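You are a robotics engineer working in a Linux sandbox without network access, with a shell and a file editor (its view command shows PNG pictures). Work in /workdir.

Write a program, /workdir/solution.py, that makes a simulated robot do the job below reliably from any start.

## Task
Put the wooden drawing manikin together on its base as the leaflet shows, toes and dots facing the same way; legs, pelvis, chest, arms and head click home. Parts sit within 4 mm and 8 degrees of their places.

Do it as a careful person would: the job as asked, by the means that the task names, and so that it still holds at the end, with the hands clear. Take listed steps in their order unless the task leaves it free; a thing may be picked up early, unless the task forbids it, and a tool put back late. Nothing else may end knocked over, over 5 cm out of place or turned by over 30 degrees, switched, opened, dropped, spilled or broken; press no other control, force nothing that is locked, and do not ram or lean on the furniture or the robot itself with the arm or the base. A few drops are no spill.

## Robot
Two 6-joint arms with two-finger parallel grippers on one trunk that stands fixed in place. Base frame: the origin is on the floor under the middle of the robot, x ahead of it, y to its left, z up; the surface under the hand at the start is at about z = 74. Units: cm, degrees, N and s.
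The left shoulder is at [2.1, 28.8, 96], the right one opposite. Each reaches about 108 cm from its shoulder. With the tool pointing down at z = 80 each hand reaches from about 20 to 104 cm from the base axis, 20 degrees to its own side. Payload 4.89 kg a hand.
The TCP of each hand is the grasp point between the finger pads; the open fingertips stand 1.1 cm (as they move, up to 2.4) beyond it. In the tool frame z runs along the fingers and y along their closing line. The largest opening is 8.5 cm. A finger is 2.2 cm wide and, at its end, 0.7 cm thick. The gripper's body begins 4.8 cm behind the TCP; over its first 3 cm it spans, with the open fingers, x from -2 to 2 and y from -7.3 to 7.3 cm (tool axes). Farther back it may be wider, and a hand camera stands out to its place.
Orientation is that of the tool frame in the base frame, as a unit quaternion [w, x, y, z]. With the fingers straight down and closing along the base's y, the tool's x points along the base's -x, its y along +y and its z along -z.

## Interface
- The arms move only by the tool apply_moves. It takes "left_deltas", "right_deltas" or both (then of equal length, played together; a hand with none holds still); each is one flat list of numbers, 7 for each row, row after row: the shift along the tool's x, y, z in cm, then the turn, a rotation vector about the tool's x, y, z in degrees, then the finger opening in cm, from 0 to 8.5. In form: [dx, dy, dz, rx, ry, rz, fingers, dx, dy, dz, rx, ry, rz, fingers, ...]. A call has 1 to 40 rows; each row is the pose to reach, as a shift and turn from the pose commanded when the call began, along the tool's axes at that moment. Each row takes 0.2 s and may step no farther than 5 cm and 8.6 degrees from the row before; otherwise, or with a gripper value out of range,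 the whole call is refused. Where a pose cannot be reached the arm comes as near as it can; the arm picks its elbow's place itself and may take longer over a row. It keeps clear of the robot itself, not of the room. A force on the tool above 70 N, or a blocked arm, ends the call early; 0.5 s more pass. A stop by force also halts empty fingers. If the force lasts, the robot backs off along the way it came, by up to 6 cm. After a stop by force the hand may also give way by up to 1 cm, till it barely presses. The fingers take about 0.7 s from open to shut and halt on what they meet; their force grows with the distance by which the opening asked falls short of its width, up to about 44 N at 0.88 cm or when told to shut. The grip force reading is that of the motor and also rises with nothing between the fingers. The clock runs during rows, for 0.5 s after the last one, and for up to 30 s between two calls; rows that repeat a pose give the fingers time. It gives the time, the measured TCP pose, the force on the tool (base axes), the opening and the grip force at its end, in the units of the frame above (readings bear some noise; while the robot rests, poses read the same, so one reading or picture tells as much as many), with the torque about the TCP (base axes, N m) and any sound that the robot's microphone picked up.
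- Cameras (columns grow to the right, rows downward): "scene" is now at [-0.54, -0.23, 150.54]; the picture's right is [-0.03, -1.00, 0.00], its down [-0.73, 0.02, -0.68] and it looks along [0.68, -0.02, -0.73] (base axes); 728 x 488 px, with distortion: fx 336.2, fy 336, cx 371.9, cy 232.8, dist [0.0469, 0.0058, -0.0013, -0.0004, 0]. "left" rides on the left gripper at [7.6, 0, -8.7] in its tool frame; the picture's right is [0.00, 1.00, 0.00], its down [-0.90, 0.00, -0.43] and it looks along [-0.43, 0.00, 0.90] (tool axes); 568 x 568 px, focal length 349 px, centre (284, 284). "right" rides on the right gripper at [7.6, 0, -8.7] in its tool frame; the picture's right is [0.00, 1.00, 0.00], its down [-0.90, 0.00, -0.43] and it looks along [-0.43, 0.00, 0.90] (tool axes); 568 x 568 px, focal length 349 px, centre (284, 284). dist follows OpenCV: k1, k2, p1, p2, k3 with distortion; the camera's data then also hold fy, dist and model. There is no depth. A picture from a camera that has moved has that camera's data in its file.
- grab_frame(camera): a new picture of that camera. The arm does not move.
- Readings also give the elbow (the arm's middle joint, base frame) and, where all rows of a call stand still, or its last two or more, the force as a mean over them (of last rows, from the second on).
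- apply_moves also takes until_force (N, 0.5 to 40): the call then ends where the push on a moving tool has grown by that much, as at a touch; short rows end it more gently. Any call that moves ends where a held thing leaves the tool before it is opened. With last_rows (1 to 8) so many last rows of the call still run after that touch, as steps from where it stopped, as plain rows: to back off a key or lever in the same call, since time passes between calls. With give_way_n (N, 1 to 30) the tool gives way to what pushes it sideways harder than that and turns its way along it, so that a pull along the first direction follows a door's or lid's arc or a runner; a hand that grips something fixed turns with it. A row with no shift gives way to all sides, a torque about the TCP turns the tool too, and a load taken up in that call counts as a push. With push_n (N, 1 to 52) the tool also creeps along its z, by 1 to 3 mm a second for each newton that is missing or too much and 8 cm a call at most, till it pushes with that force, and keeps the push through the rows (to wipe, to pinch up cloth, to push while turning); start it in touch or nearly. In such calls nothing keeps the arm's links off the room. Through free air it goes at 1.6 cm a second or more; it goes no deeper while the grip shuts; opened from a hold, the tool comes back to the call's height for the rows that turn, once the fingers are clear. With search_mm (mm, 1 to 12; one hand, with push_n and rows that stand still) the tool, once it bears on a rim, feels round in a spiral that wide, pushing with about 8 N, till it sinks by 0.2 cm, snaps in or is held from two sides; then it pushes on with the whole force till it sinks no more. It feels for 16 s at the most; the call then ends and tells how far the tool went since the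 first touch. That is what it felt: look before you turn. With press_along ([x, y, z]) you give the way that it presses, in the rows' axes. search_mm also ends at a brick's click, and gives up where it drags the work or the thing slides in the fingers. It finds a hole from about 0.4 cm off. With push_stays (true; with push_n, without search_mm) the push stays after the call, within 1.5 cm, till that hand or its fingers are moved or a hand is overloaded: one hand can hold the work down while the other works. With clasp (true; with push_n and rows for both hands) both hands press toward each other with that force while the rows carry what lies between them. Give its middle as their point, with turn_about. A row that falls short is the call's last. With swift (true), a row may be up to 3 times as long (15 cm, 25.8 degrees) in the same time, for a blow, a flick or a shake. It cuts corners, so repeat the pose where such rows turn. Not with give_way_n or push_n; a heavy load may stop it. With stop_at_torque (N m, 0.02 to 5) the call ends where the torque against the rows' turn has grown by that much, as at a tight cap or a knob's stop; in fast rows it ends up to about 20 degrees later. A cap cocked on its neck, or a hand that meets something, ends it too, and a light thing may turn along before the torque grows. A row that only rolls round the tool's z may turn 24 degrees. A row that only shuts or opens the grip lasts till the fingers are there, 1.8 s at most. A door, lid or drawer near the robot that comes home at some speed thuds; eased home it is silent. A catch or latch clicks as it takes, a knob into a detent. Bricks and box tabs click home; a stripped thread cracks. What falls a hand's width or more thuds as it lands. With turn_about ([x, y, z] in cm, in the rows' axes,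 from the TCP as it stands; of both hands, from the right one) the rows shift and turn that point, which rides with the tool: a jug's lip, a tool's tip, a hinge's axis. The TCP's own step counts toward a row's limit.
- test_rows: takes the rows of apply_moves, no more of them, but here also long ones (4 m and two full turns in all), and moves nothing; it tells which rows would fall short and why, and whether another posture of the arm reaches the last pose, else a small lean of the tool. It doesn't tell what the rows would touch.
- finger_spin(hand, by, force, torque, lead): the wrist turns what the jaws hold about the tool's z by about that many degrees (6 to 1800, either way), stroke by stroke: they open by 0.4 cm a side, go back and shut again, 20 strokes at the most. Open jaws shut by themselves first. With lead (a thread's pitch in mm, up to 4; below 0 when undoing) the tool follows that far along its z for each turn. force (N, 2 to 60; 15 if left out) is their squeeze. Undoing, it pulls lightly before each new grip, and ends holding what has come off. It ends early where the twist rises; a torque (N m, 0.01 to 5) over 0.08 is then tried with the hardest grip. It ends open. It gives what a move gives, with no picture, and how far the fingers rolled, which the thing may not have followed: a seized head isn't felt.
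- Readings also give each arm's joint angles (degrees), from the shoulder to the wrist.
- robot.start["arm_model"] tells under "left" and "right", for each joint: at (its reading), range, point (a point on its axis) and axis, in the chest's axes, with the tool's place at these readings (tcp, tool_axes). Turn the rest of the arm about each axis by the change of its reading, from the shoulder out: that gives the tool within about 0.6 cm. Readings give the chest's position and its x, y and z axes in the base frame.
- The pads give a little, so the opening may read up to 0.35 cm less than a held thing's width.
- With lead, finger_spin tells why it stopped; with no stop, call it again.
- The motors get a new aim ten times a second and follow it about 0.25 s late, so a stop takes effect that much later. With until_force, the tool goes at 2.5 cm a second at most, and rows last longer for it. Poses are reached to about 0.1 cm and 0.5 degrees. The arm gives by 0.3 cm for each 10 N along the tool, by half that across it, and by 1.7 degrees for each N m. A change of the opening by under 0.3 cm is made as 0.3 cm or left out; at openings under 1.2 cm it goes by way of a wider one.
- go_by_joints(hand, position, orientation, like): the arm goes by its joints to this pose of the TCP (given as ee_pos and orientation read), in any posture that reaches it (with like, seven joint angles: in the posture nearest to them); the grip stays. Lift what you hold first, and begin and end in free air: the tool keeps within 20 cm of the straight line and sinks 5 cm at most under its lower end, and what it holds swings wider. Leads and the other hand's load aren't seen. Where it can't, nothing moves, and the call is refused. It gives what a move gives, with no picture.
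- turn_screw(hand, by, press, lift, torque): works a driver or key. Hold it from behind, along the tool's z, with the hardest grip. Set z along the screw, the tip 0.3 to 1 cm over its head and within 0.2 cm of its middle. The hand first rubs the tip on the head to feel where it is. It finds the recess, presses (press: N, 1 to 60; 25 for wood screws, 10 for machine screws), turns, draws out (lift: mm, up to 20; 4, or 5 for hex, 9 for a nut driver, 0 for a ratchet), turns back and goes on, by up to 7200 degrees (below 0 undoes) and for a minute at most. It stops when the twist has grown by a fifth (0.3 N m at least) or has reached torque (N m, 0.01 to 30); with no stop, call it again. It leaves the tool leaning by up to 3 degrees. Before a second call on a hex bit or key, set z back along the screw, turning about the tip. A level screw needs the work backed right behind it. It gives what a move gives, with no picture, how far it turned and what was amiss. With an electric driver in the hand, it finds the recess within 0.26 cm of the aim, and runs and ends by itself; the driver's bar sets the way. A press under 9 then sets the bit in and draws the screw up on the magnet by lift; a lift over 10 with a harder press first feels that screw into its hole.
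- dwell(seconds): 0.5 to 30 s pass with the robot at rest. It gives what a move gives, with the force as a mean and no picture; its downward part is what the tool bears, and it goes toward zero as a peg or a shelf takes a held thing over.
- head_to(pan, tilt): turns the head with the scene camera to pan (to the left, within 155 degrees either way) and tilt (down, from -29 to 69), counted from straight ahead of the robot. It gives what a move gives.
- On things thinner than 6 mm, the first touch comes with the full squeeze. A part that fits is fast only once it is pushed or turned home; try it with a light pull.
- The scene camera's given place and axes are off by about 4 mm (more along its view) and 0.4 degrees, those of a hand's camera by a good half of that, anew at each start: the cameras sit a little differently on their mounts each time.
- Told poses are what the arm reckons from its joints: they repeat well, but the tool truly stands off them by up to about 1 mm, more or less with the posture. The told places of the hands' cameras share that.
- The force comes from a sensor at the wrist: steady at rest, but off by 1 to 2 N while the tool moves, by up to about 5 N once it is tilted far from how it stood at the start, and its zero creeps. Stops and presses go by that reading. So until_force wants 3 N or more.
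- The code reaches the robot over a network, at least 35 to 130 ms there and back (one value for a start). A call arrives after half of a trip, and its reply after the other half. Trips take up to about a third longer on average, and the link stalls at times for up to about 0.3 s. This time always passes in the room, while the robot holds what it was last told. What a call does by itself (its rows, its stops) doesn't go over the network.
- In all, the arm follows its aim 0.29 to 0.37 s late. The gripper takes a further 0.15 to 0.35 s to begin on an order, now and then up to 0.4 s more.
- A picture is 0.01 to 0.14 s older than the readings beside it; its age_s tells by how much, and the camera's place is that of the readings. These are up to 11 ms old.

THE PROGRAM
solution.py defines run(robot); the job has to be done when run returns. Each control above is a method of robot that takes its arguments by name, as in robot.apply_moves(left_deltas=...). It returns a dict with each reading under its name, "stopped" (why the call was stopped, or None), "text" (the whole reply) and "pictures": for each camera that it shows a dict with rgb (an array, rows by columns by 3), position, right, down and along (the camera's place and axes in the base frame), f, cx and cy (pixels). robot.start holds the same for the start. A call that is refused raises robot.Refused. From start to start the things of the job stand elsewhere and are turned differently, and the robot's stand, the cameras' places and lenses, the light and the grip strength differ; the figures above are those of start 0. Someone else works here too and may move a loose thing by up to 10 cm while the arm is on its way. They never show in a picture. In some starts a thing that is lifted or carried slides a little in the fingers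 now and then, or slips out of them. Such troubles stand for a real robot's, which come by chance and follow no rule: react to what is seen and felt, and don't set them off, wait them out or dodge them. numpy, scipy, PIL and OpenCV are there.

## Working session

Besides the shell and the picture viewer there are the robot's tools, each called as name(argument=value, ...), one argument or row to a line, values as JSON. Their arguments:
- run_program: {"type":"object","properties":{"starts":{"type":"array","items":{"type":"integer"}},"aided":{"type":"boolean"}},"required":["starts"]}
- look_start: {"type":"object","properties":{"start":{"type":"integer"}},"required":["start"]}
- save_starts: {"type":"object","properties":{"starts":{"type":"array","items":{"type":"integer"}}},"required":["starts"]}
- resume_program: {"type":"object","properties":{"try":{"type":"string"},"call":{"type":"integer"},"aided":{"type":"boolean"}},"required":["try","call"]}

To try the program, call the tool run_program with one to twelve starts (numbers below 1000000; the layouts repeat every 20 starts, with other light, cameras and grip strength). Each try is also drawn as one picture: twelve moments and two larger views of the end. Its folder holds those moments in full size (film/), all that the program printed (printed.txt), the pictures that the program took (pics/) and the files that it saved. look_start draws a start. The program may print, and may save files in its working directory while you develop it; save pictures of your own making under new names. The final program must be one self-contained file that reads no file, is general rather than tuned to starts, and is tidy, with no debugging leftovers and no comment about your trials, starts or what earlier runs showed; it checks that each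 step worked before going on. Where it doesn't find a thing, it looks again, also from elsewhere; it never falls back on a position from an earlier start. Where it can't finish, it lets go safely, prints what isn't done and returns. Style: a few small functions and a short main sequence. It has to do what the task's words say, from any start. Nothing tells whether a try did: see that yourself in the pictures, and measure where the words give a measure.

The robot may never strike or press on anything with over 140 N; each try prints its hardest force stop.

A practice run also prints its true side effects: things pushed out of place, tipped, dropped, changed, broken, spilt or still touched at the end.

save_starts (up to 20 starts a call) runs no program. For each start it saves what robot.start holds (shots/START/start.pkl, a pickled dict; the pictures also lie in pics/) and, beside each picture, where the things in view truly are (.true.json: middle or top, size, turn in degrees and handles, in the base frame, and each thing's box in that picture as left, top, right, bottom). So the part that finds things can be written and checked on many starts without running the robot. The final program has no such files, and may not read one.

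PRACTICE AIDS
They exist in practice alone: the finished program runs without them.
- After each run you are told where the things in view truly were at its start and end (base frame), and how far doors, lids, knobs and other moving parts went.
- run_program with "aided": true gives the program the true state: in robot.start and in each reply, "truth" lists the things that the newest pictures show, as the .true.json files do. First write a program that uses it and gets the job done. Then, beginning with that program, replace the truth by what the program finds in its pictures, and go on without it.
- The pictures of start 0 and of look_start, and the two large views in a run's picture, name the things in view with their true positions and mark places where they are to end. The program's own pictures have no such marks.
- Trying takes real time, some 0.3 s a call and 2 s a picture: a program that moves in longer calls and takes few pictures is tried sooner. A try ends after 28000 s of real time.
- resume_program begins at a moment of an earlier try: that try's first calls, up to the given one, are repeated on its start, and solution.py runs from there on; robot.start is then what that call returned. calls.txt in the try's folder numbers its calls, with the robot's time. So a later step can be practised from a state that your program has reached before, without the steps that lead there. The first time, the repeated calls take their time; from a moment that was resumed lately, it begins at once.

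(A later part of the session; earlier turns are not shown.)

```bash
cd /workdir && cat src/70_steps.py
```

```text
# ---------------------------------------------------------------- looking over the table

SWEEPS = [[(68, 33, 0, 88), (68, 8, 0, 88), (86, 10, 0, 72), (82, 36, 0, 72)],  # x, y, bearing and dip, for the left hand
          [(68, 54, 30, 80), (66, 16, -70, 70), (80, 0, -70, 65), (90, 24, -30, 72)],
          [(85, 55, 20, 65), (74, 25, 60, 80), (66, 0, 0, 60), (95, 5, 0, 60)]]


def most_certain(sightings, least):
    """The poses of the parts, from the best of the sightings that don't contradict each other."""
    found = {}
    for certainty, body in sorted(sightings, key=lambda sighting: -sighting[0]):
        middle = apply(body.at, body.part.middle)
        if certainty > least and all(norm(middle - apply(at, p.middle)) > 2.5 for p, at in found.items()):
            found.setdefault(body.part, body.at)
    return found


def sweep(rig, stops):
    views = []
    for hand, (x, y, bearing, dip) in product(SIDE, stops):
        rig.park(OTHER[hand])
        with suppress(Trouble):
            bearings = ALL_ROUND + bearing * SIDE[hand]
            views.append(rig.view_of(hand, [x, y * SIDE[hand], TABLE], (42, 50), bearings, (dip, dip - 15)))
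    return views


def survey(rig):
    """Looks over the table, from more and more places, till it has seen the base and all loose parts."""
    views, bases, parts = [], [], []
    for stops in SWEEPS:
        new = sweep(rig, stops)
        views += new
        rig.leaflet = apply(find_leaflet(views), LEAFLET)
        bases += [sighting for view in new for sighting in sight_base(view, rig.done)]
        rig.base = most_certain(bases, .5).get(figure_of(rig.done), rig.base)
        parts += [sighting for view in new for sighting in sight_parts(rig, view)]
        rig.loose = most_certain(parts, .45)
        debug("survey", new, [Body(p, at, FIXED) for p, at in rig.things().items()])
        if most_certain(bases, .5) and len(most_certain(parts, .6)) + rig.done == len(ORDER):
            break
    if not most_certain(bases, .5):
        raise Trouble("the base was not seen")
    if rig.work_area is None:
        rig.work_area = Delaunay(np.vstack([apply(at, part.skin[::9])[:, :2] for part, at in rig.things().items()]))


def close_views(rig, part):
    """Two views of a loose part from close by: from above, and aslant."""
    at = rig.loose[part]
    target = apply(at, part.middle)
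    faces = [heading(side * at[:3, 1]) for side in (1, -1) if part in DOTS and abs(at[2, 1]) < .5]
    for hand in sorted(SIDE, key=lambda h: -SIDE[h] * target[1]):
        rig.park(OTHER[hand])
        with suppress(Trouble):
            first = rig.view_of(hand, target, (25, 32, 42), ALL_ROUND, (82, 70, 58))
            aside = heading(first.camera[:3, 2]) - SIDE[hand] * np.array([60, -60, 90, -90, 120, -120, 30, -30])
            return [first, rig.view_of(hand, target, (25, 32, 42), [*faces, *aside], (62, 50))]
    raise Trouble("no camera can get close")


def examine(rig, part):
    """Makes sure from close by which way a loose part lies, and where: on the table, or higher up on something."""
    if part not in rig.loose:
        raise Trouble(f"the {part.name} has not been seen")
    views = close_views(rig, part)
    sightings = [sighting for view in views for sighting in sight_parts(rig, view)]
    poses, pivot = [body.at for _, body in sightings if body.part is part], shift(part.grip.point)
    poses += [rig.loose[part] @ pivot @ turn(part.grip.grain, roll) @ inv(pivot) for roll in (0, 90, 180, 270)]
    poses += [shift(2 * unit((view.camera - at)[:3, 3])) @ at for view, at in product(views, poses)]
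    bodies = [Body(part, at, (1, 1, .5, 5, 5, 15)) for at in poses]
    for body in bodies:
        fit([body, rig.figure()], views)
    debug("examine", views, bodies)
    best = max(bodies, key=lambda body: round(body.match, 1))
    if best.match < .6:
        raise Trouble(f"the {part.name} is not where it was")
    sunk = max(0, TABLE - apply(best.at, part.skin)[:, 2].min())
    rig.loose.update({**most_certain(sightings, .8), part: shift(sunk * UP) @ right_way_round(part, best.at, views)})


# ---------------------------------------------------------------- handling loose parts

SLIDES = np.array([shift([x, 0, z]) for x, z in product(np.arange(-1.8, 1.9, .15), repeat=2)])
SLIPS = np.vstack([SLIDES @ turn(Y, angle) for angle in np.arange(-24, 25, 1.2)])


def track_held(rig, hand, views, figure_spread=FIXED):
    """Finds how the held part sits in the fingers, and returns its pose and the figure as they are seen."""
    (part, in_hand), tool = rig.held[hand], rig.tool(hand)
    held, figure = locate(part, tool @ in_hand, rig.figure(figure_spread), views, tool @ SLIPS @ inv(tool))
    debug("held", views, [held, figure], inv(tool) @ held.at @ inv(in_hand))
    if held.match < .4:
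        raise Trouble(f"the {part.name} has shifted in the fingers")
    rig.held[hand] = part, inv(tool) @ held.at
    return held.at, figure


def take(rig, hand, part, at):
    rig.set_fingers(hand, 0)
    if rig.opening(hand) < EMPTY:
        raise Trouble(f"the fingers missed the {part.name}")
    rig.held[hand] = part, inv(rig.tool(hand)) @ at


def pick_up(rig, part, way):
    """Takes a loose part by the planned grip, after a last look from just above it."""
    hand = way.hand
    rig.park(OTHER[hand])
    rig.set_fingers(hand, way.width + 2)
    rig.travel(hand, shift(4 * UP) @ rig.loose[part] @ way.hold)
    body, view = Body(part, rig.loose[part], (1, 1, .05, 1, 1, 10)), rig.look(hand)
    fit([body, rig.figure()], [view])
    debug("before grip", [view], [body])
    if body.match < .55:
        raise Trouble(f"the {part.name} is not where it was")
    rig.loose[part] = body.at
    tool = body.at @ way.hold
    rig.glide(hand, shift(3.5 * UP) @ tool)
    if not rig.glide(hand, tool, step=.5, until_force=5):
        if rig.tool(hand)[2, 3] > tool[2, 3] + .4:
            raise Trouble(f"the fingers met something beside the {part.name}")
        rig.nudge(hand, .3 * UP)
    take(rig, hand, part, body.at)
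    say(rig, hand, "gripped")
    rig.lay[part] = rig.loose.pop(part)
    rig.nudge(hand, 5 * UP, step=.7)
    track_held(rig, hand, [rig.look(hand)])


def put_down(rig, hand, spots):
    """Lays the held part down in one of these poses to which there is a clear way, else where it lay before."""
    part, in_hand = rig.held[hand]
    reachable, ways = reach_test(rig, part), [Way(hand, inv(in_hand), rig.opening(hand))]
    spots = (at for at in spots if any(reachable(ways, shift(1.5 * UP) @ at)))
    for at in chain(islice(spots, 0, 150, 15), [rig.lay[part]]):
        if poses := rig.route(hand, shift(3 * UP) @ at @ inv(in_hand)):
            rig.travel(hand, poses[-1], poses)
            break
    let_down(rig, hand)


def let_down(rig, hand):
    """Lowers the held part till it touches, and lets go of it."""
    part, in_hand = rig.held[hand]
    height = apply(rig.tool(hand) @ in_hand, part.skin)[:, 2].min() - TABLE
    rig.nudge(hand, -(height + .1) * UP, step=.3, until_force=3)
    rig.loose[rig.held.pop(hand)[0]] = rig.tool(hand) @ in_hand
    rig.set_fingers(hand, rig.opening(hand) + 2)
    rig.nudge(hand, 5 * UP)


def move_aside(rig, part, spots):
    """Moves a loose part to the first of these poses in which a hand can lay it down, if there is any."""
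    ways, reachable = ways_to_lift(rig, part), reach_test(rig, part)
    for new in spots if ways else []:
        for way in reachable(ways, shift(.8 * UP) @ new):
            pick_up(rig, part, way)
            put_down(rig, way.hand, chain([new], spots))
            return


def lay_ready(rig, part):
    """Moves a loose part if, when its turn comes, it can't be gripped as it must be to go on."""
    later, at = foresee(rig, part), rig.loose[part]
    if not any(reach_test(later, part)(ways_home(later, part, at), at)):
        examine(rig, part)
        move_aside(rig, part, ready_spots(rig, part))


def hand_over(rig, part, giver, taker):
    """Takes a limb that lay on the wrong side out of one hand, from its far side, with the other."""
    rig.travel(giver.hand, giver.meeting @ inv(rig.held[giver.hand][1]))
    at, _ = track_held(rig, giver.hand, [rig.look(giver.hand)])
    rig.set_fingers(taker.hand, taker.width + 2.5)
    rig.travel(taker.hand, at @ shift(-9 * part.underside) @ taker.hold)
    at, _ = track_held(rig, giver.hand, [rig.look(taker.hand)])
    if not rig.glide(taker.hand, at @ taker.hold, step=.5, until_force=5):
        rig.nudge(taker.hand, -8 * at[:3, :3] @ part.underside)
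        raise Trouble("the hands touched")
    take(rig, taker.hand, part, at)
    say(rig, taker.hand, "took")
    del rig.held[giver.hand]
    rig.lay[part] = shift([*at[:2, 3], TABLE]) @ part.rests[0]
    rig.set_fingers(giver.hand, giver.width + 2.5)
    rig.nudge(giver.hand, 8 * at[:3, :3] @ part.underside)
    rig.park(giver.hand)
    track_held(rig, taker.hand, [rig.look(taker.hand)])


def fetch(rig, part):
    """Gets a part into a hand by a grip with which it can be put on, and returns that way."""
    for _ in range(4):
        examine(rig, part)
        at = rig.loose[part]
        for way in reach_test(rig, part)(ways_on(rig, part, at), at):
            pick_up(rig, part, way)
            if way.taker:
                hand_over(rig, part, way, way.taker)
            return way.taker or way
        crosswise = pose((turn(UP, 90) @ at)[:3, :3], at[:3, 3])
        move_aside(rig, part, chain(ready_spots(rig, part), free_spots(rig, part, crosswise)))
    raise Trouble(f"no grip was found for the {part.name}")


# ---------------------------------------------------------------- the base

def slide_base(rig, goal):
    """Slides and turns the base toward the goal, as far as one grip allows."""
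    track, rooms = base_track(rig.base, goal), {hand: rig.room(hand, BASE) for hand in SIDE}

    def stroke(way):
        return len(list(takewhile(lambda T: can_work(way.hand, rooms[way.hand], T @ way.hold, 5, 4 * UP), track)))

    way = max((Way(hand, hold, 4) for hold in base_holds() for hand in SIDE), key=lambda w: stroke(w) * -w.hold[2, 2])
    hand, count = way.hand, stroke(way)
    if count < 2:
        raise Trouble("the base is out of reach")
    rig.park(OTHER[hand])
    rig.set_fingers(hand, 5)
    rig.travel(hand, shift(4 * UP) @ track[0] @ way.hold)
    at = check_base(rig, hand)
    rig.glide(hand, shift(2 * UP) @ at @ way.hold)
    if not rig.nudge(hand, -2 * UP, step=.3, until_force=4):
        rig.nudge(hand, .2 * UP)
    rig.set_fingers(hand, 3.5)
    say(rig, hand, "base gripped")
    if rig.opening(hand) > 3.7:
        rig.play(hand, [T @ way.hold for T in base_track(at, goal)[:count]], until_force=15)
    rig.base = rig.tool(hand) @ inv(way.hold)
    rig.set_fingers(hand, 5)
    rig.nudge(hand, 4 * UP, step=.7)
    check_base(rig, hand)


def check_base(rig, hand):
    x, y = rig.base[:2, 3]
    base = Body(BASE, shift([x, y, TABLE]) @ turn(UP, heading(rig.base[:3, 0])), (1, 1, .02, .01, .01, 10))
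    view = rig.look(hand)
    fit([base], [view], mount_spread=.15)
    debug("base", [view], [base])
    if base.match < .5:
        raise Trouble("the base is not where it was")
    rig.base = base.at
    return base.at


def place_base(rig):
    """Brings the base to where both hands can work on the figure, after clearing its way."""
    goal = base_goal(rig)
    for part in in_the_way(rig, goal):
        examine(rig, part)
        move_aside(rig, part, free_spots(rig, part, rig.loose[part], [(BASE, T) for T in base_track(rig.base, goal)]))
    for _ in range(5):
        if np.all(apart(rig.base, goal) < [1.5, 3]):
            return
        slide_base(rig, goal)
    raise Trouble("the base did not follow the hand")


def calibrate(rig):
    """Measures how the hands' cameras sit on their mounts, from views round the base."""
    for hand in SIDE:
        rig.park(OTHER[hand])
        views = [rig.view_of(hand, rig.base[:3, 3] + UP, (17, 21, 26), ALL_ROUND + bearing * SIDE[hand], (dip, dip + 12))
                 for bearing, dip in ((70, 70), (0, 85), (-55, 32), (-150, 45))]
        base = Body(BASE, rig.base, (.5, .5, .3, .01, .01, 5))
        error = fit([base], views, mount_spread=.25)
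        debug("calibrate", views, [base], error)
        if base.match < .7:
            raise Trouble("the base is not where it was")
        rig.mount_error[hand], rig.base = rig.mount_error[hand] @ error, base.at


# ---------------------------------------------------------------- putting a part on

LEANS = np.array([shift(z * UP) @ turn(X, a) @ turn(Y, b) for z, a, b in product((.15, .5, .9), *[range(-15, 16)] * 2)])


def watch(rig, hand, angle, dip):
    """Turns the other hand's camera on the held part's joint, at about this angle to the hand that holds it."""
    part = rig.held[hand][0]
    joint = (rig.base @ part.place @ part.joint)[:3, 3] + part.entry * UP
    across = np.outer(sorted(range(150, 49, -20), key=lambda a: abs(a - angle)), [SIDE[hand], -SIDE[hand]]).ravel()
    dips = sorted(range(48, 17, -10), key=lambda d: abs(d - dip))
    rig.view_of(OTHER[hand], joint, (22, 26, 32), heading(rig.tool(hand)[:3, 2]) + across, dips)


def line_up(rig, way, aside):
    """Brings the held part just over its joint, by what both cameras show."""
    part = rig.held[way.hand][0]
    for spread in [SETTLED] + [FIXED] * 5:
        at, figure = track_held(rig, way.hand, [rig.look(hand) for hand in SIDE], spread)
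        if figure.match < .35:
            raise Trouble("the figure is not where it was")
        if spread is SETTLED:
            rig.base = figure.at
        goal = shift((part.entry + .3) * UP) @ rig.base @ part.place @ shift(aside) @ way.spin
        miss = apart(goal @ part.joint, at @ part.joint)
        print("   off", tw(inv(goal @ part.joint) @ at @ part.joint))
        tool = goal @ inv(rig.held[way.hand][1])
        if rig.room(way.hand)(joints_for(way.hand, shift(-part.entry * UP) @ tool), hand_balls(part.grip.width)) < 0:
            raise Trouble(f"the {part.name} sits badly in the fingers")
        if miss[0] > .3:
            rig.glide(way.hand, shift(.5 * UP) @ tool, step=.3)
        if np.any(miss > [.05, .7]):
            rig.glide(way.hand, tool, step=.3)
        if np.all(miss < [.15, 1.5]):
            return
    raise Trouble(f"the {part.name} could not be lined up")


def lower(rig, hand):
    """Lowers the held part till it touches, and returns how far above its place it then is."""
    part, in_hand = rig.held[hand]

    def height():
        return ((rig.tool(hand) @ in_hand - rig.base @ part.place) @ part.joint)[2, 3]

    rig.nudge(hand, -(height() + .3) * UP, step=.1, until_force=4.5)
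    say(rig, hand, f"touch h={height():.2f}")
    return height()


def wiggle(rig, hand):
    """Turns and shifts the held part a little to and fro, under a light push."""
    part, in_hand = rig.held[hand]
    joint = shift((rig.tool(hand) @ in_hand @ part.joint)[:3, 3])
    sways = [shift([.1 * np.sin(2 * a), .1 * np.sin(3 * a), -.1]) @ turn(UP, 3.5 * np.sin(a))
             for a in np.linspace(0, 2 * np.pi, 21)]
    rig.play(hand, [joint @ sway @ inv(joint) @ rig.tool(hand) for sway in sways], until_force=9)


def lower_in(rig, way):
    """Gets the held part into its joint; if it stays on the rim, it is lifted, seen from elsewhere and tried anew."""
    hand, part, hover = way.hand, rig.held[way.hand][0], rig.tool(way.hand)
    for aside, viewpoint in zip((0 * X, 0 * X, -Y, Y, X, -X), [(90, 28), (130, 48), (50, 38)] * 2):
        watch(rig, hand, *viewpoint)
        line_up(rig, way, .12 * aside)
        unladen = rig.force(hand)
        if lower(rig, hand) < part.snug:
            return
        wiggle(rig, hand)
        if (height := lower(rig, hand)) < part.snug:
            return
        rig.nudge(hand, (part.entry + .5 - height) * UP, step=.2)
        print("   lifted", rig.force(hand) - unladen)
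        if (unladen - rig.force(hand))[2] > 2.5:  # the figure hangs on it, so it is in after all
            lower(rig, hand)
            return
        rig.nudge(hand, (HOVER - .5) * UP, step=.3)
        rig.glide(hand, hover, step=.5)
    raise Trouble(f"the {part.name} does not go in")


def press(rig, hand, depth):
    """Presses down step by step and gives way sideways, till it clicks, the push is firm or the hand is so much lower."""
    unladen, floor = rig.force(hand), rig.tool(hand)[2, 3] - depth
    for _ in range(40):
        push = rig.force(hand) - unladen
        if rig.clicked() or push[2] > 30 or rig.tool(hand)[2, 3] < floor:
            break
        rig.nudge(hand, push * [.015, .015, 0] - .17 * UP)
    say(rig, hand, f"press {push[2]:.0f} dz={rig.tool(hand)[2, 3] - floor - depth:.2f}")
    rig.nudge(hand, push * [.015, .015, .042], step=.3)


def press_on_top(rig, hand, part):
    """Presses a part that sits loosely in its joint with the tips of the shut fingers."""
    top = apply(rig.base @ part.place, part.top)
    rig.set_fingers(hand, 0)
    rig.park(OTHER[hand])
    rig.travel(hand, frame(Y, -UP, top + (fingertip(0) + 1.8) * UP))
    if not rig.nudge(hand, -2.3 * UP, step=.15, until_force=4):
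        press(rig, hand, 1)
    rig.nudge(hand, 3 * UP, step=.5)


def find_at_joint(rig, part):
    """The pose in which the hands' cameras show a part that was let go at its joint."""
    home, views = rig.base @ part.place, [rig.look(hand) for hand in SIDE]
    body, figure = locate(part, home, rig.figure(), views, home @ part.joint @ LEANS @ inv(home @ part.joint))
    debug("left", views, [body, figure])
    print("   sits", tw(inv(figure.at @ part.place) @ body.at), tw(figure.at))
    if figure.match > .5:
        rig.base = figure.at
    if body.match < .45 and not rig.clicked():
        raise Trouble(f"the {part.name} is not in its place")
    return body.at


def set_in(rig, way, part):
    """Gets the held part into its joint, presses it and lets go; returns the pose in which it is left."""
    hand = way.hand
    with suppress(Dropped):  # from here it may well fall into its joint
        lower_in(rig, way)
        if part is not WAIST and part.name not in SKIP_PRESS:
            press(rig, hand, 3.8 if part in LIMBS else .6)  # sliding down a limb, the fingers come to a thicker piece
        del rig.held[hand]
    rig.set_fingers(hand, max(rig.opening(hand), way.width) + .7)
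    rig.nudge(hand, -4 * rig.tool(hand)[:3, 2], step=.6)
    return find_at_joint(rig, part)


def take_out(rig, way, part, at):
    """Grips a part that sits badly in its joint, and lifts it out."""
    hand, tool = way.hand, at @ way.spin @ way.hold
    rig.glide(hand, shift(-4 * tool[:3, 2]) @ tool, step=.5)
    if not rig.glide(hand, tool, step=.4, until_force=5):
        rig.nudge(hand, -4 * tool[:3, 2])
        raise Trouble(f"the fingers met something beside the {part.name}")
    take(rig, hand, part, at @ way.spin)
    say(rig, hand, "AGAIN")
    rig.nudge(hand, (part.entry + HOVER) * UP, step=.3)


def put_on(rig, part):
    """Fetches a part, stands it over its place and gets it home."""
    way = fetch(rig, part)
    hover = rig.base @ part.place @ shift([1.5 * np.sign(part.place[0, 3]), 0, part.entry + HOVER])
    rig.travel(way.hand, hover @ way.spin @ inv(rig.held[way.hand][1]))
    rig.heard = ""
    at = set_in(rig, way, part)
    if not rig.clicked() and (part in LIMBS or np.any(apart(rig.base @ part.place, at) > [part.snug + .1, 10])):
        take_out(rig, way, part, at)
        raise Trouble(f"the {part.name} did not go home")
    rig.done += 1
    if part is not WAIST and not rig.clicked():
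        rig.faults.append(f"the {part.name} did not click home")
        press_on_top(rig, way.hand, part)
        if rig.clicked():
            rig.faults.pop()
    rig.park(OTHER[way.hand])


# ---------------------------------------------------------------- the job

def free_hands(rig):
    """Lays down what the hands hold, and takes them out of the way, as far as they can move."""
    for hand, (part, _) in list(rig.held.items()):
        with suppress(Trouble):
            rig.park(OTHER[hand])
            put_down(rig, hand, free_spots(rig, part, rig.lay[part]))
    for hand in SIDE:
        with suppress(Trouble):
            if hand in rig.held:
                let_down(rig, hand)
            rig.park(hand)


def build(rig):
    """Puts on the parts that are still loose, in the leaflet's order."""
    if not rig.done:
        place_base(rig)
        calibrate(rig)
    for part in ORDER[rig.done:]:
        checkpoint(rig, part.name)
        if part is PELVIS:  # the hands can still reach across the figure
            for later in list(rig.loose):
                lay_ready(rig, later)
        put_on(rig, part)


def run(robot):
    rig, setbacks = Rig(robot), Counter()
    while rig.done < len(ORDER) and setbacks[rig.done] < 5 and not rig.held:
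        try:
            if setbacks or not restore(rig):
                survey(rig)
            build(rig)
        except Trouble as trouble:
            print("Trouble:", trouble)
            setbacks[rig.done] += 1
        free_hands(rig)
    faults = rig.faults + [f"the {part.name} is not on" for part in ORDER[rig.done:]]
    print("Not done: " + "; ".join(faults) if faults else "The manikin is together.")
```

```bash
cd /workdir && cat src/00_head.py src/10_parts.py src/20_arms.py
```

```text
"""Puts the wooden drawing manikin together on its base.

Every part has a small model, whose outline is fitted to the pictures of the hand cameras.
One hand stands a part up over its place, both cameras line it up, and it is pressed home.
Lengths are in cm, angles in degrees, and poses are 4 x 4 matrices in the robot's base frame.
"""
from collections import Counter, namedtuple
from contextlib import suppress
from copy import copy
from functools import cache
from itertools import chain, islice, product, takewhile

import cv2
import numpy as np
from numpy.linalg import inv, norm
from scipy.spatial import Delaunay, cKDTree
from scipy.spatial.distance import cdist
from scipy.spatial.transform import Rotation

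X, Y, UP = np.eye(3)
TABLE = 74.0
SIDE = {"left": 1, "right": -1}
OTHER = {"left": "right", "right": "left"}


class Trouble(Exception):
    """A step did not work out."""


class Dropped(Trouble):
    """A part has left the fingers."""


# ---------------------------------------------------------------- poses

def unit(v):
    return np.asarray(v, float) / norm(v)


def pose(axes, origin):
    T = np.eye(4)
    T[:3, :3], T[:3, 3] = axes, origin
    return T


def shift(v):
    return pose(np.eye(3), v)


def twist(v):
    """The pose of a shift and a rotation vector in radians."""
    return pose(Rotation.from_rotvec(v[3:]).as_matrix(), v[:3])


def untwist(T):
    return np.r_[T[:3, 3], Rotation.from_matrix(T[:3, :3]).as_rotvec()]


def turn(axis, angle):
    return twist(np.r_[0, 0, 0, unit(axis) * np.radians(angle)])


def apply(T, points):
    return np.asarray(points, float) @ T[:3, :3].T + T[:3, 3]


def apart(A, B):
    """The distance and the angle between two poses."""
    v = untwist(inv(A) @ B)
    return np.array([norm(v[:3]), np.degrees(norm(v[3:]))])


def heading(v):
    return np.degrees(np.arctan2(v[1], v[0]))


def frame(y, z, origin):
    """The pose with this z axis and a y axis as near to the given one as can be."""
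    x = unit(np.cross(y, z))
    return pose(np.c_[x, np.cross(unit(z), x), unit(z)], origin)


# ---------------------------------------------------------------- the parts
# A part's axes are those of the finished figure: x to its left, y to its back, z up.

WOOD, STAINED, STEEL, HOLE, FINGER, NOTHING = range(6)
FACETS = 36


def lathe(*rings, power=2, facets=FACETS):
    """The corners of rings (z, radius) or (z, x radius, y radius) round the z axis."""
    a = np.arange(facets) * 2 * np.pi / facets
    c, s = (np.sign(v) * np.abs(v) ** (2 / power) for v in (np.cos(a), np.sin(a)))
    return np.vstack([np.c_[ring[1] * c, ring[-1] * s, np.full(facets, ring[0])] for ring in rings])


def block(*levels):
    """The corners of rectangles (z, half width, y from, y to, bevel)."""
    return np.array([[s * x, y, z] for z, w, a, b, c in levels for s in (1, -1)
                     for x, y in ((w - c, a), (w, a + c), (w, b - c), (w - c, b))])


def ball(centre, r):
    return lathe(*[(r * np.sin(a), r * np.cos(a)) for a in np.linspace(-1.45, 1.45, 13)]) + centre


def limb(a, b, ra, rb, gap):
    length = norm(b - a)
    rings = (gap, .89 * ra), (gap + .32, ra), (length - gap - .32, rb), (length - gap, .89 * rb)
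    return apply(frame(Y, b - a, a), lathe(*rings))


def leg(knee, hip):
    ankle, knee, hip = np.array([[0, 0, 1.92], knee, hip])
    foot = block((0, .78, -3.01, .85, .31), (.1, .86, -3.09, .93, .31), (.71, .86, -3.09, .93, .31),
                 (1.52, .6, -.9, .73, .3))
    cap = lathe((-.6, .73), (-.3, .91), (.28, .9), (.6, .72)) + hip
    pin = lathe((.6, .24), (1.33, .24), (1.5, .15)) + hip
    wood = (foot, ball(ankle, .63), limb(ankle, knee, .66, .96, .6), ball(knee, .81),
            limb(knee, hip, .89, 1.17, .69), cap)
    return [(WOOD, piece) for piece in wood] + [(STEEL, pin)]


def arm(side, elbow, wrist):
    shoulder, elbow, wrist = np.array([[0, 0, 0], elbow, wrist])
    tenon = block((.6, .37, -.56, .56, .09), (2.17, .37, -.56, .56, .09), (2.26, .28, -.47, .47, 0))
    palm = lathe((.28, .6, .32), (.58, .75, .4), (2.07, .54, .29), (2.41, .37, .2))
    wood = (tenon[:, [2, 0, 1]] * [-side, 1, 1], ball(shoulder, .91), limb(shoulder, elbow, .84, .69, .56),
            ball(elbow, .67), limb(elbow, wrist, .73, .53, .55), ball(wrist, .49),
            apply(frame(Y, [.05, 0, side], wrist), palm))
    return [(WOOD, piece) for piece in wood]


Grip = namedtuple("Grip", "point grain width")


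class Part:
    """A rigid part, made of convex pieces (stuff, corners).

    rests: the directions that may point up when it lies on the table, the handiest first.
    place: its origin, and yaw: its turn, in the base's axes when it is home; joint: where it meets the parts that bear it.
    entry: how far above its place it first meets them; snug: how far above it a proper fit may begin to bind.
    grip: the point where it is held, its long direction and its thickness there.
    slopes: the slopes of the hand with which it can be put on, best first.
    """

    def __init__(self, name, pieces, rests, place=(0, 0, 0), entry=0, grip=None, slopes=(), joint=(0, 0, 0),
                 is_round=False, snug=.32, yaw=0):
        self.name, self.pieces, self.place = name, pieces, shift(place) @ turn(UP, yaw)
        self.entry, self.snug = entry, snug
        self.grip, self.slopes, self.joint, self.is_round = grip, slopes, shift(joint), is_round
        skin = np.vstack([p + t * (np.roll(p, FACETS if len(p) > FACETS else 3, 0) - p)
                          for _, p in pieces for t in np.arange(0, 1, .125)])
        self.skin = skin[np.unique(np.round(skin / .35), axis=0, return_index=True)[1]]
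        self.middle = (skin.min(0) + skin.max(0)) / 2
        self.top = skin[skin[:, 2] > skin[:, 2].max() - .01].mean(0)
        self.radius = norm(skin - self.middle, axis=1).max()
        self.rests = []
        for up in rests:
            T = inv(frame([1, 1, 1], up, self.middle))
            self.rests.append(shift(-UP * apply(T, skin)[:, 2].min()) @ T)
        self.underside = -np.round(rests[0])


BASE = Part("base", [(STAINED, lathe((0, 6.37), (1.42, 6.37), (1.8, 6.01), facets=96)),
                     (HOLE, block((1.8, .88, -2.11, 1.93, 0)) + 1.5 * X),
                     (HOLE, block((1.8, .88, -4.71, -.67, 0)) - 1.5 * X)], [UP])
POCKET_GRIPS = [Grip((4.37, 0, 1.8), Y, 4), Grip((-4.33, -2.3, 1.8), Y, 3.9)]
STRAIGHT_LEG = Part("straight leg", leg([-.05, 0, 7.91], [-.1, 0, 14.2]), [[-1, 0, .016], [1, 0, .03], [0, -1, .02]],
                    (1.5, .95, 1.2), .6, Grip((-.08, 0, 11.3), UP, 2.2), (45, 55, 35))
BENT_LEG = Part("bent leg", leg([.05, -.5, 8.11], [.1, 2.59, 14.2]), [[-1, 0, .03], [1, 0, .016], [0, -1, .18]],
                (-1.5, -1.6, 1.2), .6, Grip((.03, -.33, 6), (0, -.5, 6.19), 1.85), (45, 35, 55), yaw=1.3)
PELVIS = Part("pelvis", [(WOOD, lathe((0, 2.31, 1.43), (.45, 2.69, 1.67), (1.4, 2.62, 1.62), (2.81, 1.96, 1.22), power=2.5)),
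                         (STEEL, lathe((2.81, .52), (4.67, .52))),
                         (STEEL, block((4.67, .32, -.32, .32, .06), (5.66, .32, -.32, .32, .06), (5.72, .26, -.26, .26, 0))),
                         (HOLE, lathe((0, .29)) + 1.4 * X), (HOLE, lathe((0, .29)) - 1.4 * X)],
              [[0, 1, -.29], [0, -1, -.29], [0, 1, -.05], [0, -1, -.05], UP],
              (0, 1, 16), .9, Grip((0, 0, .85), UP, 5.35), (35, 25, 45))
WAIST = Part("waist ball", [(WOOD, lathe((0, 1.17), (.44, 1.42), (.95, 1.51), (1.46, 1.42), (1.9, 1.17))),
                            (HOLE, lathe((1.9, .56))), (HOLE, lathe((0, .56)))], [UP, Y],
             (0, 1, 18.8), 2.9, Grip((0, 0, .95), UP, 3.0), (50, 60, 40), is_round=True)
CHEST = Part("chest", [(WOOD, lathe((0, 1.81, 1.13), (2.81, 2.73, 1.69), (4.88, 2.84, 1.78), (5.61, 2.29, 1.44), power=2.5)),
                       (WOOD, lathe((5.61, .73), (6.4, .66))), (STEEL, lathe((6.4, .28), (7.17, .28), (7.31, .18))),
                       (HOLE, block((0, .36, -.36, .36, 0)))],
             [[0, 1, .086], [0, -1, .086], UP, [1, 0, .05]], (0, 1, 20.7), 1.0, Grip((0, 0, 3.8), UP, 5.6), (45, 35, 55, 25))
STRAIGHT_ARM = Part("straight arm", arm(-1, [-1.09, 0, -5.08], [-1.11, 0, -9.38]), [[0, -1, .03], [0, 1, .03]],
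                    (-3.94, .97, 25.43), 1.45, Grip((-.88, 0, -4.1), (1.09, 0, 5.08), 1.45), (5, -5), 1.7 * X)
BENT_ARM = Part("bent arm", arm(1, [4.83, 0, .44], [5.92, 0, 4.56]), [[-.02, -1, -.06], [-.02, 1, -.06]],
                (3.94, .97, 25.43), 1.45, Grip((1.6, 0, .15), (4.83, 0, .44), 1.7), (0,), -1.7 * X)
HEAD = Part("head", [(WOOD, lathe((0, .96), (1.23, 1.4), (2.59, 1.49), (3.45, 1.15), (3.71, .92), (3.97, .32))),
                     (HOLE, lathe((0, .3)))], [[0, 1, .07], UP], (0, 1, 27.1), .9, Grip((0, 0, 2.1), UP, 2.95),
            (45, 35, 55, 25), is_round=True, snug=.78)
SECOND_GRIPS = {STRAIGHT_LEG: Grip((-.03, 0, 5.8), UP, 1.8), BENT_LEG: Grip((.07, .7, 10.5), (0, 3.09, 6.09), 2.1),
                STRAIGHT_ARM: Grip(2.1 * X, X, 1.1), BENT_ARM: Grip(-2.1 * X, X, 1.1)}
LIMBS = list(SECOND_GRIPS)
LEAFLET = [(x, y, h) for h in range(28) for y in range(-23, 24) for x in (h * .54 - 1.5, 18.5 - h * .16)]
DOTS = {PELVIS: (0, -1.66, 1.24), CHEST: (0, -1.72, 3.45)}
ORDER = [STRAIGHT_LEG, BENT_LEG, PELVIS, WAIST, CHEST, BENT_ARM, STRAIGHT_ARM, HEAD]


@cache
def figure_of(count):
    """The base with so many parts on it, as one rigid thing."""
    pieces = [(stuff, np.maximum(apply(part.place, points), [-np.inf, -np.inf, 1.8]))
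              for part in ORDER[:count] for stuff, points in part.pieces if stuff != HOLE]
    return Part("figure", BASE.pieces[:1] + BASE.pieces[1 + count:] + pieces, [UP]) if count else BASE


# ---------------------------------------------------------------- the robot's build

JOINT_RANGE = np.array([[-165, 165], [-90, 107], [12, 158], [-60, 267], [14, 142], [-170, 170]])
CAMERA = frame([-.903, 0, -.429], [-.429, 0, .903], [7.6, 0, -8.7])


def posture(hand, joints):
    """The points along an arm from the shoulder to the last joint, and the tool's pose."""
    s, q = SIDE[hand], np.radians(joints)
    out = np.array([np.cos(q[0]), -s * np.sin(q[0]), 0])
    inward = s * np.array([out[1], -out[0], 0])
    pitch = q[1] + q[2] - q[3]
    upper, lower, normal, link = (np.sin(a) * out + np.cos(a) * UP for a in (q[1], q[1] + q[2], pitch, pitch + np.pi / 2))
    root = np.array([6, 42 * s, 96])
    elbow = root + 42.5 * upper
    wrist = elbow + 39.2 * lower
    hub = wrist + 13.4 * inward + 10 * link
    z = np.cos(q[4]) * inward - np.sin(q[4]) * normal
    x = s * np.sin(q[5]) * np.cross(z, link) - np.cos(q[5]) * link
    points = np.array([root + 13.8 * inward, elbow + 13.8 * inward, elbow, wrist, wrist + 13.4 * inward, hub])
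    return points, pose(np.c_[x, np.cross(z, x), z], hub + 24.2 * z)


def joints_for(hand, T, spare=0):
    """The six joint angles that give a tool pose, or None if it can't be reached with so many degrees to spare."""
    s, x, z = SIDE[hand], T[:3, 0], T[:3, 2]
    hub = T[:3, 3] - 24.2 * z - [6, 42 * s, 96]
    bearing = np.arctan2(hub[1], hub[0]) + s * np.arcsin(13.4 / max(norm(hub[:2]), 13.4))
    out = np.array([np.cos(bearing), np.sin(bearing), 0])
    pitch = np.arctan2(-z @ out, -z[2])
    link = np.cos(pitch) * out - np.sin(pitch) * UP
    u, v = (hub - 10 * link) @ out, (hub - 10 * link)[2]
    bend = np.arccos(np.clip((u * u + v * v - 42.5 ** 2 - 39.2 ** 2) / (2 * 42.5 * 39.2), -1, 1))
    lean = np.arctan2(u, v) - np.arctan2(39.2 * np.sin(bend), 42.5 + 39.2 * np.cos(bend))
    swing = np.arccos(np.clip(s * (z[0] * out[1] - z[1] * out[0]), -1, 1))
    roll = np.arctan2(s * x @ np.cross(z, link), -x @ link)
    q = np.degrees([-s * bearing, lean, bend, lean + bend - pitch, swing, roll])
    return q if np.all((q > JOINT_RANGE[:, 0] + spare * np.array([1, 1, 3, 1, .5, 1])) & (q < JOINT_RANGE[:, 1] - spare)) else None


def fingertip(opening):
    """How far the fingertips stand beyond the TCP."""
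    return np.sqrt(5.7 ** 2 - (opening / 2 - .6) ** 2) - 3.3


def hand_balls(opening):
    """Balls (x, y, z, radius) that cover the hand, in the tool's axes."""
    tip, w = fingertip(opening), opening / 2
    finger = [(x, w + .36, tip - d, .36) for x in (-.8, 0, .8) for d in (.3, .9)]
    finger += [(x, w + .55, tip - d, .58) for x in (-.55, .55) for d in (1.6, 2.4, 3.2)]
    finger += [(0, w + 1.3, tip - 4.6, 1.5), (0, w + 2.2, tip - 6, 2), (0, w / 2 + 3.2, -6.5, 2.1), (0, 4.4, -8.5, 2.1)]
    body = [(0, 0, z, 4.2) for z in (-9.5, -13, -17, -21)] + [(0, 0, -26, 5), (5, 0, -11.5, 2.5), (8.1, 0, -9.8, 3)]
    return np.array(finger + [(x, -y, z, r) for x, y, z, r in finger] + body)


def arm_balls(hand, joints, tool_balls):
    """Balls that cover a whole arm, in the base frame."""
    points, T = posture(hand, joints)
    links = [np.c_[np.linspace(a, b, n), np.full(n, r)]
             for a, b, n, r in zip(points, points[1:], (7, 3, 8, 4, 3), (6.5, 7, 5.2, 5.2, 5.2))]
    return np.vstack(links + [np.c_[apply(T, tool_balls[:, :3]), tool_balls[:, 3]]])


def hand_pieces(opening):
    """Convex pieces that hide as much from a camera as the hand does."""
    tip, w = fingertip(opening), opening / 2
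    pad = block((tip + .08, 1.2, w - .12, w + .85, 0), (tip - 3.9, 1.3, w - .12, w + 1.6, 0))
    knuckle = block((tip - 3.7, 1.7, w - .12, w + 2.2, 0), (tip - 5.6, 2.1, w - .12, w + 3.6, 0), (-7.5, 2.1, .3, 6.5, 0))
    return [pad, knuckle, pad * [1, -1, 1], knuckle * [1, -1, 1]]
```

```bash
cd /workdir && cat src/40_rig.py src/60_plan.py
```

```text
# ---------------------------------------------------------------- moving and looking

DETOURS = [(0, 0, 0), (0, 0, 8), (0, 0, 18), (0, 0, 30), (0, 0, 40), (-14, 0, 8), (0, 16, 8), (0, -16, 8), (-24, 0, 22)]
PARKED = {hand: frame(Y, -UP, [50, 48 * side, TABLE + 30]) for hand, side in SIDE.items()}
EMPTY = .7  # fingers that shut farther than this hold no part
ALL_ROUND = np.array([0, 30, -30, 60, -60, 90, -90, 120, -120, 150, -150, 180])


class Rig:
    """The robot, and what it knows of the things round it."""

    def __init__(self, robot):
        self.robot, self.reading, self.heard = robot, robot.start, ""
        self.asked = dict.fromkeys(SIDE, 8.5)
        self.commanded = {hand: (self.tool(hand), 1) for hand in SIDE}
        self.mount_error = dict.fromkeys(SIDE, np.eye(4))
        self.loose, self.held, self.lay = {}, {}, {}
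        self.base, self.done, self.faults = None, 0, []
        self.leaflet, self.work_area = np.zeros((0, 3)), None

    def figure(self, spread=STANDING):
        return Body(figure_of(self.done), self.base, spread)

    def things(self):
        return self.loose if self.base is None else {**self.loose, figure_of(self.done): self.base}

    def tool(self, hand):
        w, x, y, z = self.reading[hand + "_orientation"]
        return pose(Rotation.from_quat([x, y, z, w]).as_matrix(), self.reading[hand + "_ee_pos"])

    def joints(self, hand):
        return np.delete(self.reading[hand + "_joint angles"], 2)

    def opening(self, hand):
        return self.reading[hand + "_gripper_width"]

    def force(self, hand):
        return np.array(self.reading[hand + "_contact_force"])

    def clicked(self):
        return "snap" in self.heard

    def play(self, hand, poses, **options):
        """Takes the tool through poses that lie a row apart; False if it was stopped.

        Rows count from the commanded pose. The readings scatter round it, so it is kept as their running mean.
        """
        for first in range(0, len(poses), 22):
            some, (commanded, count) = poses[first:first + 22], self.commanded[hand]
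            steps = [untwist(inv(commanded) @ T) for T in some + some[-1:] * 2]
            rows = [np.r_[v[:3], np.degrees(v[3:]), self.asked[hand]] for v in steps]
            try:
                self.reading = self.robot.apply_moves(**{hand + "_deltas": np.ravel(rows).tolist()}, **options)
            except self.robot.Refused as refusal:
                raise Trouble(f"a move was refused: {refusal}")
            self.heard += str(self.reading.get("heard", ""))
            on_course = not self.reading["stopped"] and np.all(apart(some[-1], self.tool(hand)) < [.3, 1.5])
            count = min(count + 1, 12) if on_course else 1
            self.commanded[hand] = some[-1] @ twist(untwist(inv(some[-1]) @ self.tool(hand)) / count), count
            self.check_loads()
            if self.reading["stopped"]:
                return False
        return True

    def check_loads(self):
        """Raises Dropped if fingers that held a part have shut on nothing."""
        if "left the tool" in str(self.reading["stopped"]):
            self.reading = {**self.robot.dwell(seconds=1), "stopped": self.reading["stopped"]}
        for hand in self.held:
            if self.opening(hand) < EMPTY:
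                raise Dropped(f"the {self.held.pop(hand)[0].name} is no longer in the fingers")

    def glide(self, hand, goal, step=1.5, **options):
        """Takes the tool along a straight line; False if it was stopped."""
        start = self.commanded[hand][0]
        count = int(np.max(apart(start, goal) / [step, 3])) + 1
        way = untwist(inv(start) @ goal)
        return self.play(hand, [start @ twist(way * (k + 1) / count) for k in range(count)], **options)

    def nudge(self, hand, by, **options):
        return self.glide(hand, shift(by) @ self.commanded[hand][0], **options)

    def set_fingers(self, hand, opening):
        self.asked[hand] = float(np.clip(opening, 0, 8.5))
        self.play(hand, [self.commanded[hand][0]] * 2)

    def look(self, hand):
        picture = self.robot.grab_frame(camera=hand)["pictures"][hand]
        fingers = [apply(self.tool(h), piece) for h in SIDE for piece in hand_pieces(self.opening(h))]
        ahead = [piece for piece in fingers if np.min((piece - picture["position"]) @ picture["along"]) > 1]
        return View(picture, self.mount_error[hand], ahead)

    def load(self, hand):
        """Balls that cover a hand and what it holds."""
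        balls = hand_balls(self.opening(hand))
        if hand in self.held:
            part, in_hand = self.held[hand]
            balls = np.vstack([balls, np.insert(apply(in_hand, part.skin[::9]), 3, .3, 1)])
        return balls

    def room(self, hand, ignore=None, other_joints=None, berth=0):
        """A function that tells how much room an arm has at given joint angles, with given balls for its hand.

        The figure counts as wider by the berth.
        """
        things = [apply(at, part.skin) for part, at in self.things().items() if part is not ignore]
        things += [apply(self.base @ part.place, part.skin[::9]) + berth * side
                   for part in ORDER[:self.done] for side in (X, -X, Y, -Y, UP) if berth]
        tree = cKDTree(np.vstack([self.leaflet, [0, 0, 0], *things]))
        other = np.zeros((1, 4)) if other_joints is None else arm_balls(OTHER[hand], other_joints, self.load(OTHER[hand]))

        def gap(joints, tool_balls):
            if joints is None:
                return -np.inf
            balls = arm_balls(hand, joints, tool_balls)
            return np.min([tree.query(balls[:, :3], distance_upper_bound=11)[0], balls[:, 2] - TABLE + .3,
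                           np.min(cdist(balls[:, :3], other[:, :3]) - 1.4 * other[:, 3], 1)] - balls[:, 3])
        return gap

    def route(self, hand, goal):
        """Tool poses along a clear way to the goal, the closer together the less room there is, or None."""
        start, gap, balls = self.tool(hand), self.room(hand, None, self.joints(OTHER[hand])), self.load(hand)
        end_gaps = np.array([gap(self.joints(hand), balls), gap(joints_for(hand, goal), balls)])
        stops = [shift(by) @ T for T in (start, goal) for by in DETOURS + [-9 * T[:3, 2]]]
        angles = [self.joints(hand)] + [joints_for(hand, T) for T in stops[1:]]

        def between(i, j, straight, share):
            T = posture(hand, angles[i] + share * (angles[j] - angles[i]))[1]
            return pose(T[:3, :3], (stops[i] + share * (stops[j] - stops[i]))[:3, 3]) if straight else T

        @cache
        def stretch(i, j, straight):
            poses, share, last = [], 0, angles[i]
            while share < 1:
                T = between(i, j, straight, share)
                q = joints_for(hand, T, -3)
                room = gap(q, balls)
                if room < min(2, *(end_gaps - .3 + .2 * norm((T - [start, goal])[:, :3, 3], axis=1))) or norm(q - last) > 30:
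                    return None
                poses, last = poses + [T], q
                length = 100 * np.max(apart(T, between(i, j, straight, share + .01)) / [1, 1.8])
                share += min(np.clip(room, .5, 3.8) / (length + .01), 10 / (np.abs(angles[j] - angles[i]).max() + .01))
            return poses

        def cost(path):
            points = np.array([stops[i][:3, 3] for i in path])
            off_table = (self.work_area.find_simplex(points[:, :2]) < 0).sum() if hand in self.held else 0
            return norm(np.diff(points, axis=0), axis=1).sum() + 30 * off_table

        n, usable = len(stops) // 2, [i for i, q in enumerate(angles) if q is not None and end_gaps[1] > 0]
        paths = [list(dict.fromkeys([0, i, j, n])) for i, j in product(usable, usable) if i < n <= j]
        for straight, path in product((True, False), sorted(paths, key=cost)):
            if all(stretch(i, j, straight) for i, j in zip(path, path[1:])):
                return [T for i, j in zip(path, path[1:]) for T in stretch(i, j, straight)][1:] + [goal]
        return None

    def travel(self, hand, goal, poses=None):
        """Takes the tool through free air to the goal."""
        poses = poses or self.route(hand, goal)
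        if poses is None:
            raise Trouble(f"the {hand} hand has no clear way")
        if not self.play(hand, poses) or np.any(apart(self.tool(hand), goal) > [1, 3]):
            raise Trouble(f"the {hand} hand did not arrive: {self.reading['stopped']}")

    def park(self, hand):
        """Takes a hand out of the way; the other one goes first if it bars the way."""
        if np.any(apart(self.tool(hand), PARKED[hand]) > [2, 5]):
            if not (poses := self.route(hand, PARKED[hand])):
                self.travel(OTHER[hand], PARKED[OTHER[hand]])
            self.travel(hand, PARKED[hand], poses)

    def view_of(self, hand, target, distances, bearings, dips):
        """Looks at the target with an empty hand's camera, from the first of these places that it can get to."""
        gap = self.room(hand, None, self.joints(OTHER[hand]))
        for distance, bearing, dip in product(distances, bearings, dips):
            look = turn(UP, bearing) @ turn(Y, dip)
            goal = shift(target) @ look @ shift(-distance * X) @ turn(Y, -13) @ frame(UP, X, 0) @ inv(CAMERA)
            if gap(joints_for(hand, goal), hand_balls(8.5)) > 2 and (poses := self.route(hand, goal)):
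                self.travel(hand, goal, poses)
                if self.asked[hand] < 8.5:
                    self.set_fingers(hand, 8.5)
                return self.look(hand)
        raise Trouble(f"the {hand} camera can't get a view")


# ---------------------------------------------------------------- choosing grips and spots

HOVER = 1.2
FACING = -112
Way = namedtuple("Way", "hand hold width spin taker meeting", defaults=[None] * 3)


def holds(at, grip, floor, bite):
    """Tool poses, in a part's axes, that grip it so far from the pads' edges, with the tips just clear of the floor."""
    point, grain = apply(at, grip.point), at[:3, :3] @ unit(grip.grain)
    line = heading(at[:3, 0]) if abs(grain[2]) > .7 else heading(grain) + 90
    height = point[2] - floor - .2
    for lean, spin in product(sorted(range(-70, 71, 5), key=abs), (90, -90)):
        axes = turn(UP, line + spin) @ turn(Y, lean) @ frame(Y, -UP, 0)
        sin, cos = abs(axes[2, 0]), abs(axes[2, 2])
        from_side = min(1.1, height / (2 * sin + 1e-6))
        from_tip = min(1.5, (height - from_side * sin) / cos)
        on_pad = [np.sign(axes[2, 0]) * (from_side - 1.1), 0, fingertip(grip.width) - from_tip]
        if min(from_side, from_tip) > bite:
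            yield inv(at) @ shift(point) @ axes @ inv(shift(on_pad))


def part_holds(part, at, grip):
    """The tool poses for a grip on a loose part, the steepest first. If it is high enough, it may be lying on the base."""
    floors = [TABLE, TABLE + 2] if apply(at, grip.point)[2] > TABLE + 2.3 else [TABLE]
    spins = [turn(UP, spin) for spin in range(0, 180, 30 if part.is_round and abs(at[2, 2]) > .7 else 180)]
    found = [spin @ hold for floor, spin in product(floors, spins) for hold in holds(at @ spin, grip, floor, .37)]
    return sorted(found, key=lambda hold: (at @ hold)[2, 2])


def spare_grips(part, at):
    """The places where the fingers would meet a loose part squarely from both sides, the nearest to its middle first."""
    grips = []
    for T in (turn(UP, angle) @ at for angle in range(0, 180, 10)):
        skin = apply(T, part.skin)
        for x in np.arange(skin[:, 0].min(), skin[:, 0].max(), .7):
            slab, around = (skin[np.abs(skin[:, 0] - x) < half] for half in (.7, 1.5))
            a, b = (slab[side * slab[:, 1] > np.max(side * slab[:, 1]) - .15].mean(0) for side in (-1, 1))
            width = np.ptp(around[:, 1])
            if 1.2 < width < min(7, norm(b - a) + .5) and unit(b - a)[1] > .97:
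                grips.append(Grip(apply(inv(T), (a + b) / 2), T[0, :3], width))
    return sorted(grips, key=lambda grip: norm(grip.point - part.middle))


def base_holds():
    """Tool poses, in the base's axes, with one finger in a pocket and the other, a little lower, on the rim."""
    for roll, grip in product((8, 13), POCKET_GRIPS):
        side = np.sign(grip.point[0])
        wall = shift([2.38 * side, 0, 1.25])
        for hold in holds(np.eye(4), grip, 1.08, 0):
            yield wall @ turn(Y, roll * side) @ inv(wall) @ hold


def can_work(hand, gap, tool, opening, way_out):
    """Whether the hand fits at a pose, and can leave it by this shift."""
    stops = [joints_for(hand, T, 5) for T in (tool, shift(way_out) @ tool)]
    return all(q is not None for q in stops) and all(gap(q, hand_balls(opening)) > .25 for q in stops)


def ways_home(rig, part, at):
    """The ways in which a part that rests as in this pose can be put on the figure, best first."""
    rooms, width, options = {hand: rig.room(hand, part) for hand in SIDE}, part.grip.width, []
    home, spins = rig.base @ part.place, [turn(UP, spin) for spin in range(0, 360, 60 if part.is_round else 360)]
    for hold, spin, hand in product(part_holds(part, at, part.grip), spins, SIDE):
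        tool = home @ spin @ hold
        misses = np.abs(np.subtract(part.slopes, np.degrees(np.arctan2(-tool[2, 2], norm(tool[:2, 2])))))
        camera_sees_figure = hold[0 if part is BENT_ARM else 2, 0] < -.3
        if (misses.min() < 5 and camera_sees_figure and SIDE[hand] * tool[1, 2] < .5
                and can_work(hand, rooms[hand], tool, width, (part.entry + HOVER) * UP)
                and can_work(hand, rooms[hand], tool, width, -4 * tool[:3, 2])):
            cost = misses.argmin() + misses.min() / 50 + (at @ hold)[2, 2] + SIDE[hand] * tool[1, 2] / 2
            options.append((cost, Way(hand, hold, width, spin)))
    return [way for _, way in sorted(options, key=lambda option: option[0])]


def meetings(rig, part, giver, taker):
    """Poses in the air over the table at which a part can pass from one hand to the other."""
    gap = rig.room(giver.hand, part, berth=3)
    for z, y, x, yaw in product((7, 13, 20), (18, -18, 26, -26, 0), (76, 70), (65, 50, 115)):
        at = shift([x, y * SIDE[taker.hand], TABLE + z]) @ turn(UP, yaw * SIDE[giver.hand] - heading(part.underside))
        if can_work(giver.hand, gap, at @ giver.hold, 8.5, 8 * at[:3, :3] @ part.underside):
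            beside = rig.room(taker.hand, part, joints_for(giver.hand, at @ giver.hold), berth=3)
            if can_work(taker.hand, beside, at @ taker.hold, 8.5, -9 * at[:3, :3] @ part.underside):
                yield at


def ways_on(rig, part, at):
    """The ways home, and after them, for a limb with its underside up, those in which the other hand takes it over."""
    yield from ways_home(rig, part, at)
    if part in LIMBS and at[2, :3] @ part.underside > .5:
        grip, takers = SECOND_GRIPS[part], ways_home(rig, part, shift(TABLE * UP) @ part.rests[0])
        for giver in (Way(hand, hold, grip.width) for hold in part_holds(part, at, grip) for hand in SIDE):
            yield from islice((giver._replace(taker=taker, meeting=meeting) for taker in takers if taker.hand != giver.hand
                               for meeting in meetings(rig, part, giver, taker)), 1)


def reach_test(rig, part, berth=3):
    """A function that tells which of some ways can be taken with the part lying at a given pose."""
    rooms = {hand: rig.room(hand, part, berth=berth) for hand in SIDE}

    def reachable(ways, at, spare=2):
        return (way for way in ways if (at @ way.hold)[2, 2] < -.3
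                and can_work(way.hand, rooms[way.hand], at @ way.hold, way.width + spare, 5 * UP))
    return reachable


def ways_to_lift(rig, part):
    """The ways in which a loose part can be taken, by the first grip for which there is room."""
    at, tests = rig.loose[part], [reach_test(rig, part), reach_test(rig, part, berth=0)]
    hands = sorted(SIDE, key=lambda hand: -SIDE[hand] * at[1, 3])
    for grip, reachable in product([part.grip] + spare_grips(part, at), tests):
        if ways := list(reachable([Way(hand, hold, grip.width) for hold in part_holds(part, at, grip) for hand in hands], at)):
            return ways
    return []


def foresee(rig, part):
    """A copy of the rig in which things stand as they will when it is this part's turn."""
    later = copy(rig)
    later.done = ORDER.index(part)
    later.loose = {p: at for p, at in rig.loose.items() if p in ORDER[later.done:]}
    return later


def free_spots(rig, part, at, keep_clear=()):
    """Poses on the table to which a part could be moved, the roomiest and nearest first."""
    things = [(p, T) for p, T in rig.things().items() if p is not part] + list(keep_clear)
    others = cKDTree(np.vstack([apply(T, p.skin[::5])[:, :2] for p, T in things]))
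    foot = np.r_[apply(at, part.middle)[:2], apply(at, part.skin)[:, 2].min()]
    spots = []
    for x, y, spin in product(range(56, 90, 3), range(-42, 43, 3), range(-180, 180, 30)):
        new = shift([x, y, TABLE]) @ turn(UP, spin) @ shift(-foot) @ at
        skin = apply(new, part.skin[::13])[:, :2]
        room = others.query(skin)[0].min() if np.all(rig.work_area.find_simplex(skin) >= 0) else 0
        if room > 2:
            spots.append((norm([x, y] - foot[:2]) / 20 + abs(spin) / 180 - min(room, 6), new))
    return [new for _, new in sorted(spots, key=lambda spot: spot[0])]


def ready_spots(rig, part):
    """The free spots from which a loose part can be put on when its turn comes, if need be resting on another side."""
    later, at = foresee(rig, part), rig.loose[part]
    reachable = reach_test(later, part)
    for rest in [at] + [shift([*at[:2, 3], TABLE]) @ T for T in part.rests if abs(T[2, :3] @ at[2, :3]) < .5]:
        spots = free_spots(rig, part, rest)
        best = spots and list(islice(ways_on(later, part, spots[0]), 4))
        yield from islice((new for new in spots if any(reachable(best, new, spare=3))), 300)


def base_track(start, goal):
    """Poses along which the base is slid to its goal and then turned."""
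    way, angle = (goal - start)[:3, 3] * [1, 1, 0], heading((inv(start) @ goal)[:3, 0])
    return ([shift(way * share) @ start for share in np.linspace(0, 1, int(norm(way)) + 2)]
            + [shift(way) @ start @ turn(UP, a) for a in np.linspace(0, angle, int(abs(angle) / 5) + 2)])


def in_the_way(rig, goal):
    """The loose parts that the base would come near on its way to the goal."""
    track = cKDTree([T[:2, 3] for T in base_track(rig.base, goal)])
    return [part for part, at in rig.loose.items() if track.query(apply(at, part.skin[::3])[:, :2])[0].min() < 9]


def base_goal(rig):
    """A pose of the base at which both hands can work on the figure, with the fewest parts in the way."""
    def cost(goal):
        x, y = goal[:2, 3]
        near_edge = sum(rig.work_area.find_simplex([[x - 2, y], [x - 5, y]]) < 0)
        return 40 * near_edge + 10 * len(in_the_way(rig, goal)) + norm([x - 73, (y - 3) / 2])
    return min((shift([x, y, TABLE]) @ turn(UP, FACING + 90) for x in range(64, 80) for y in range(-3, 15)), key=cost)
```

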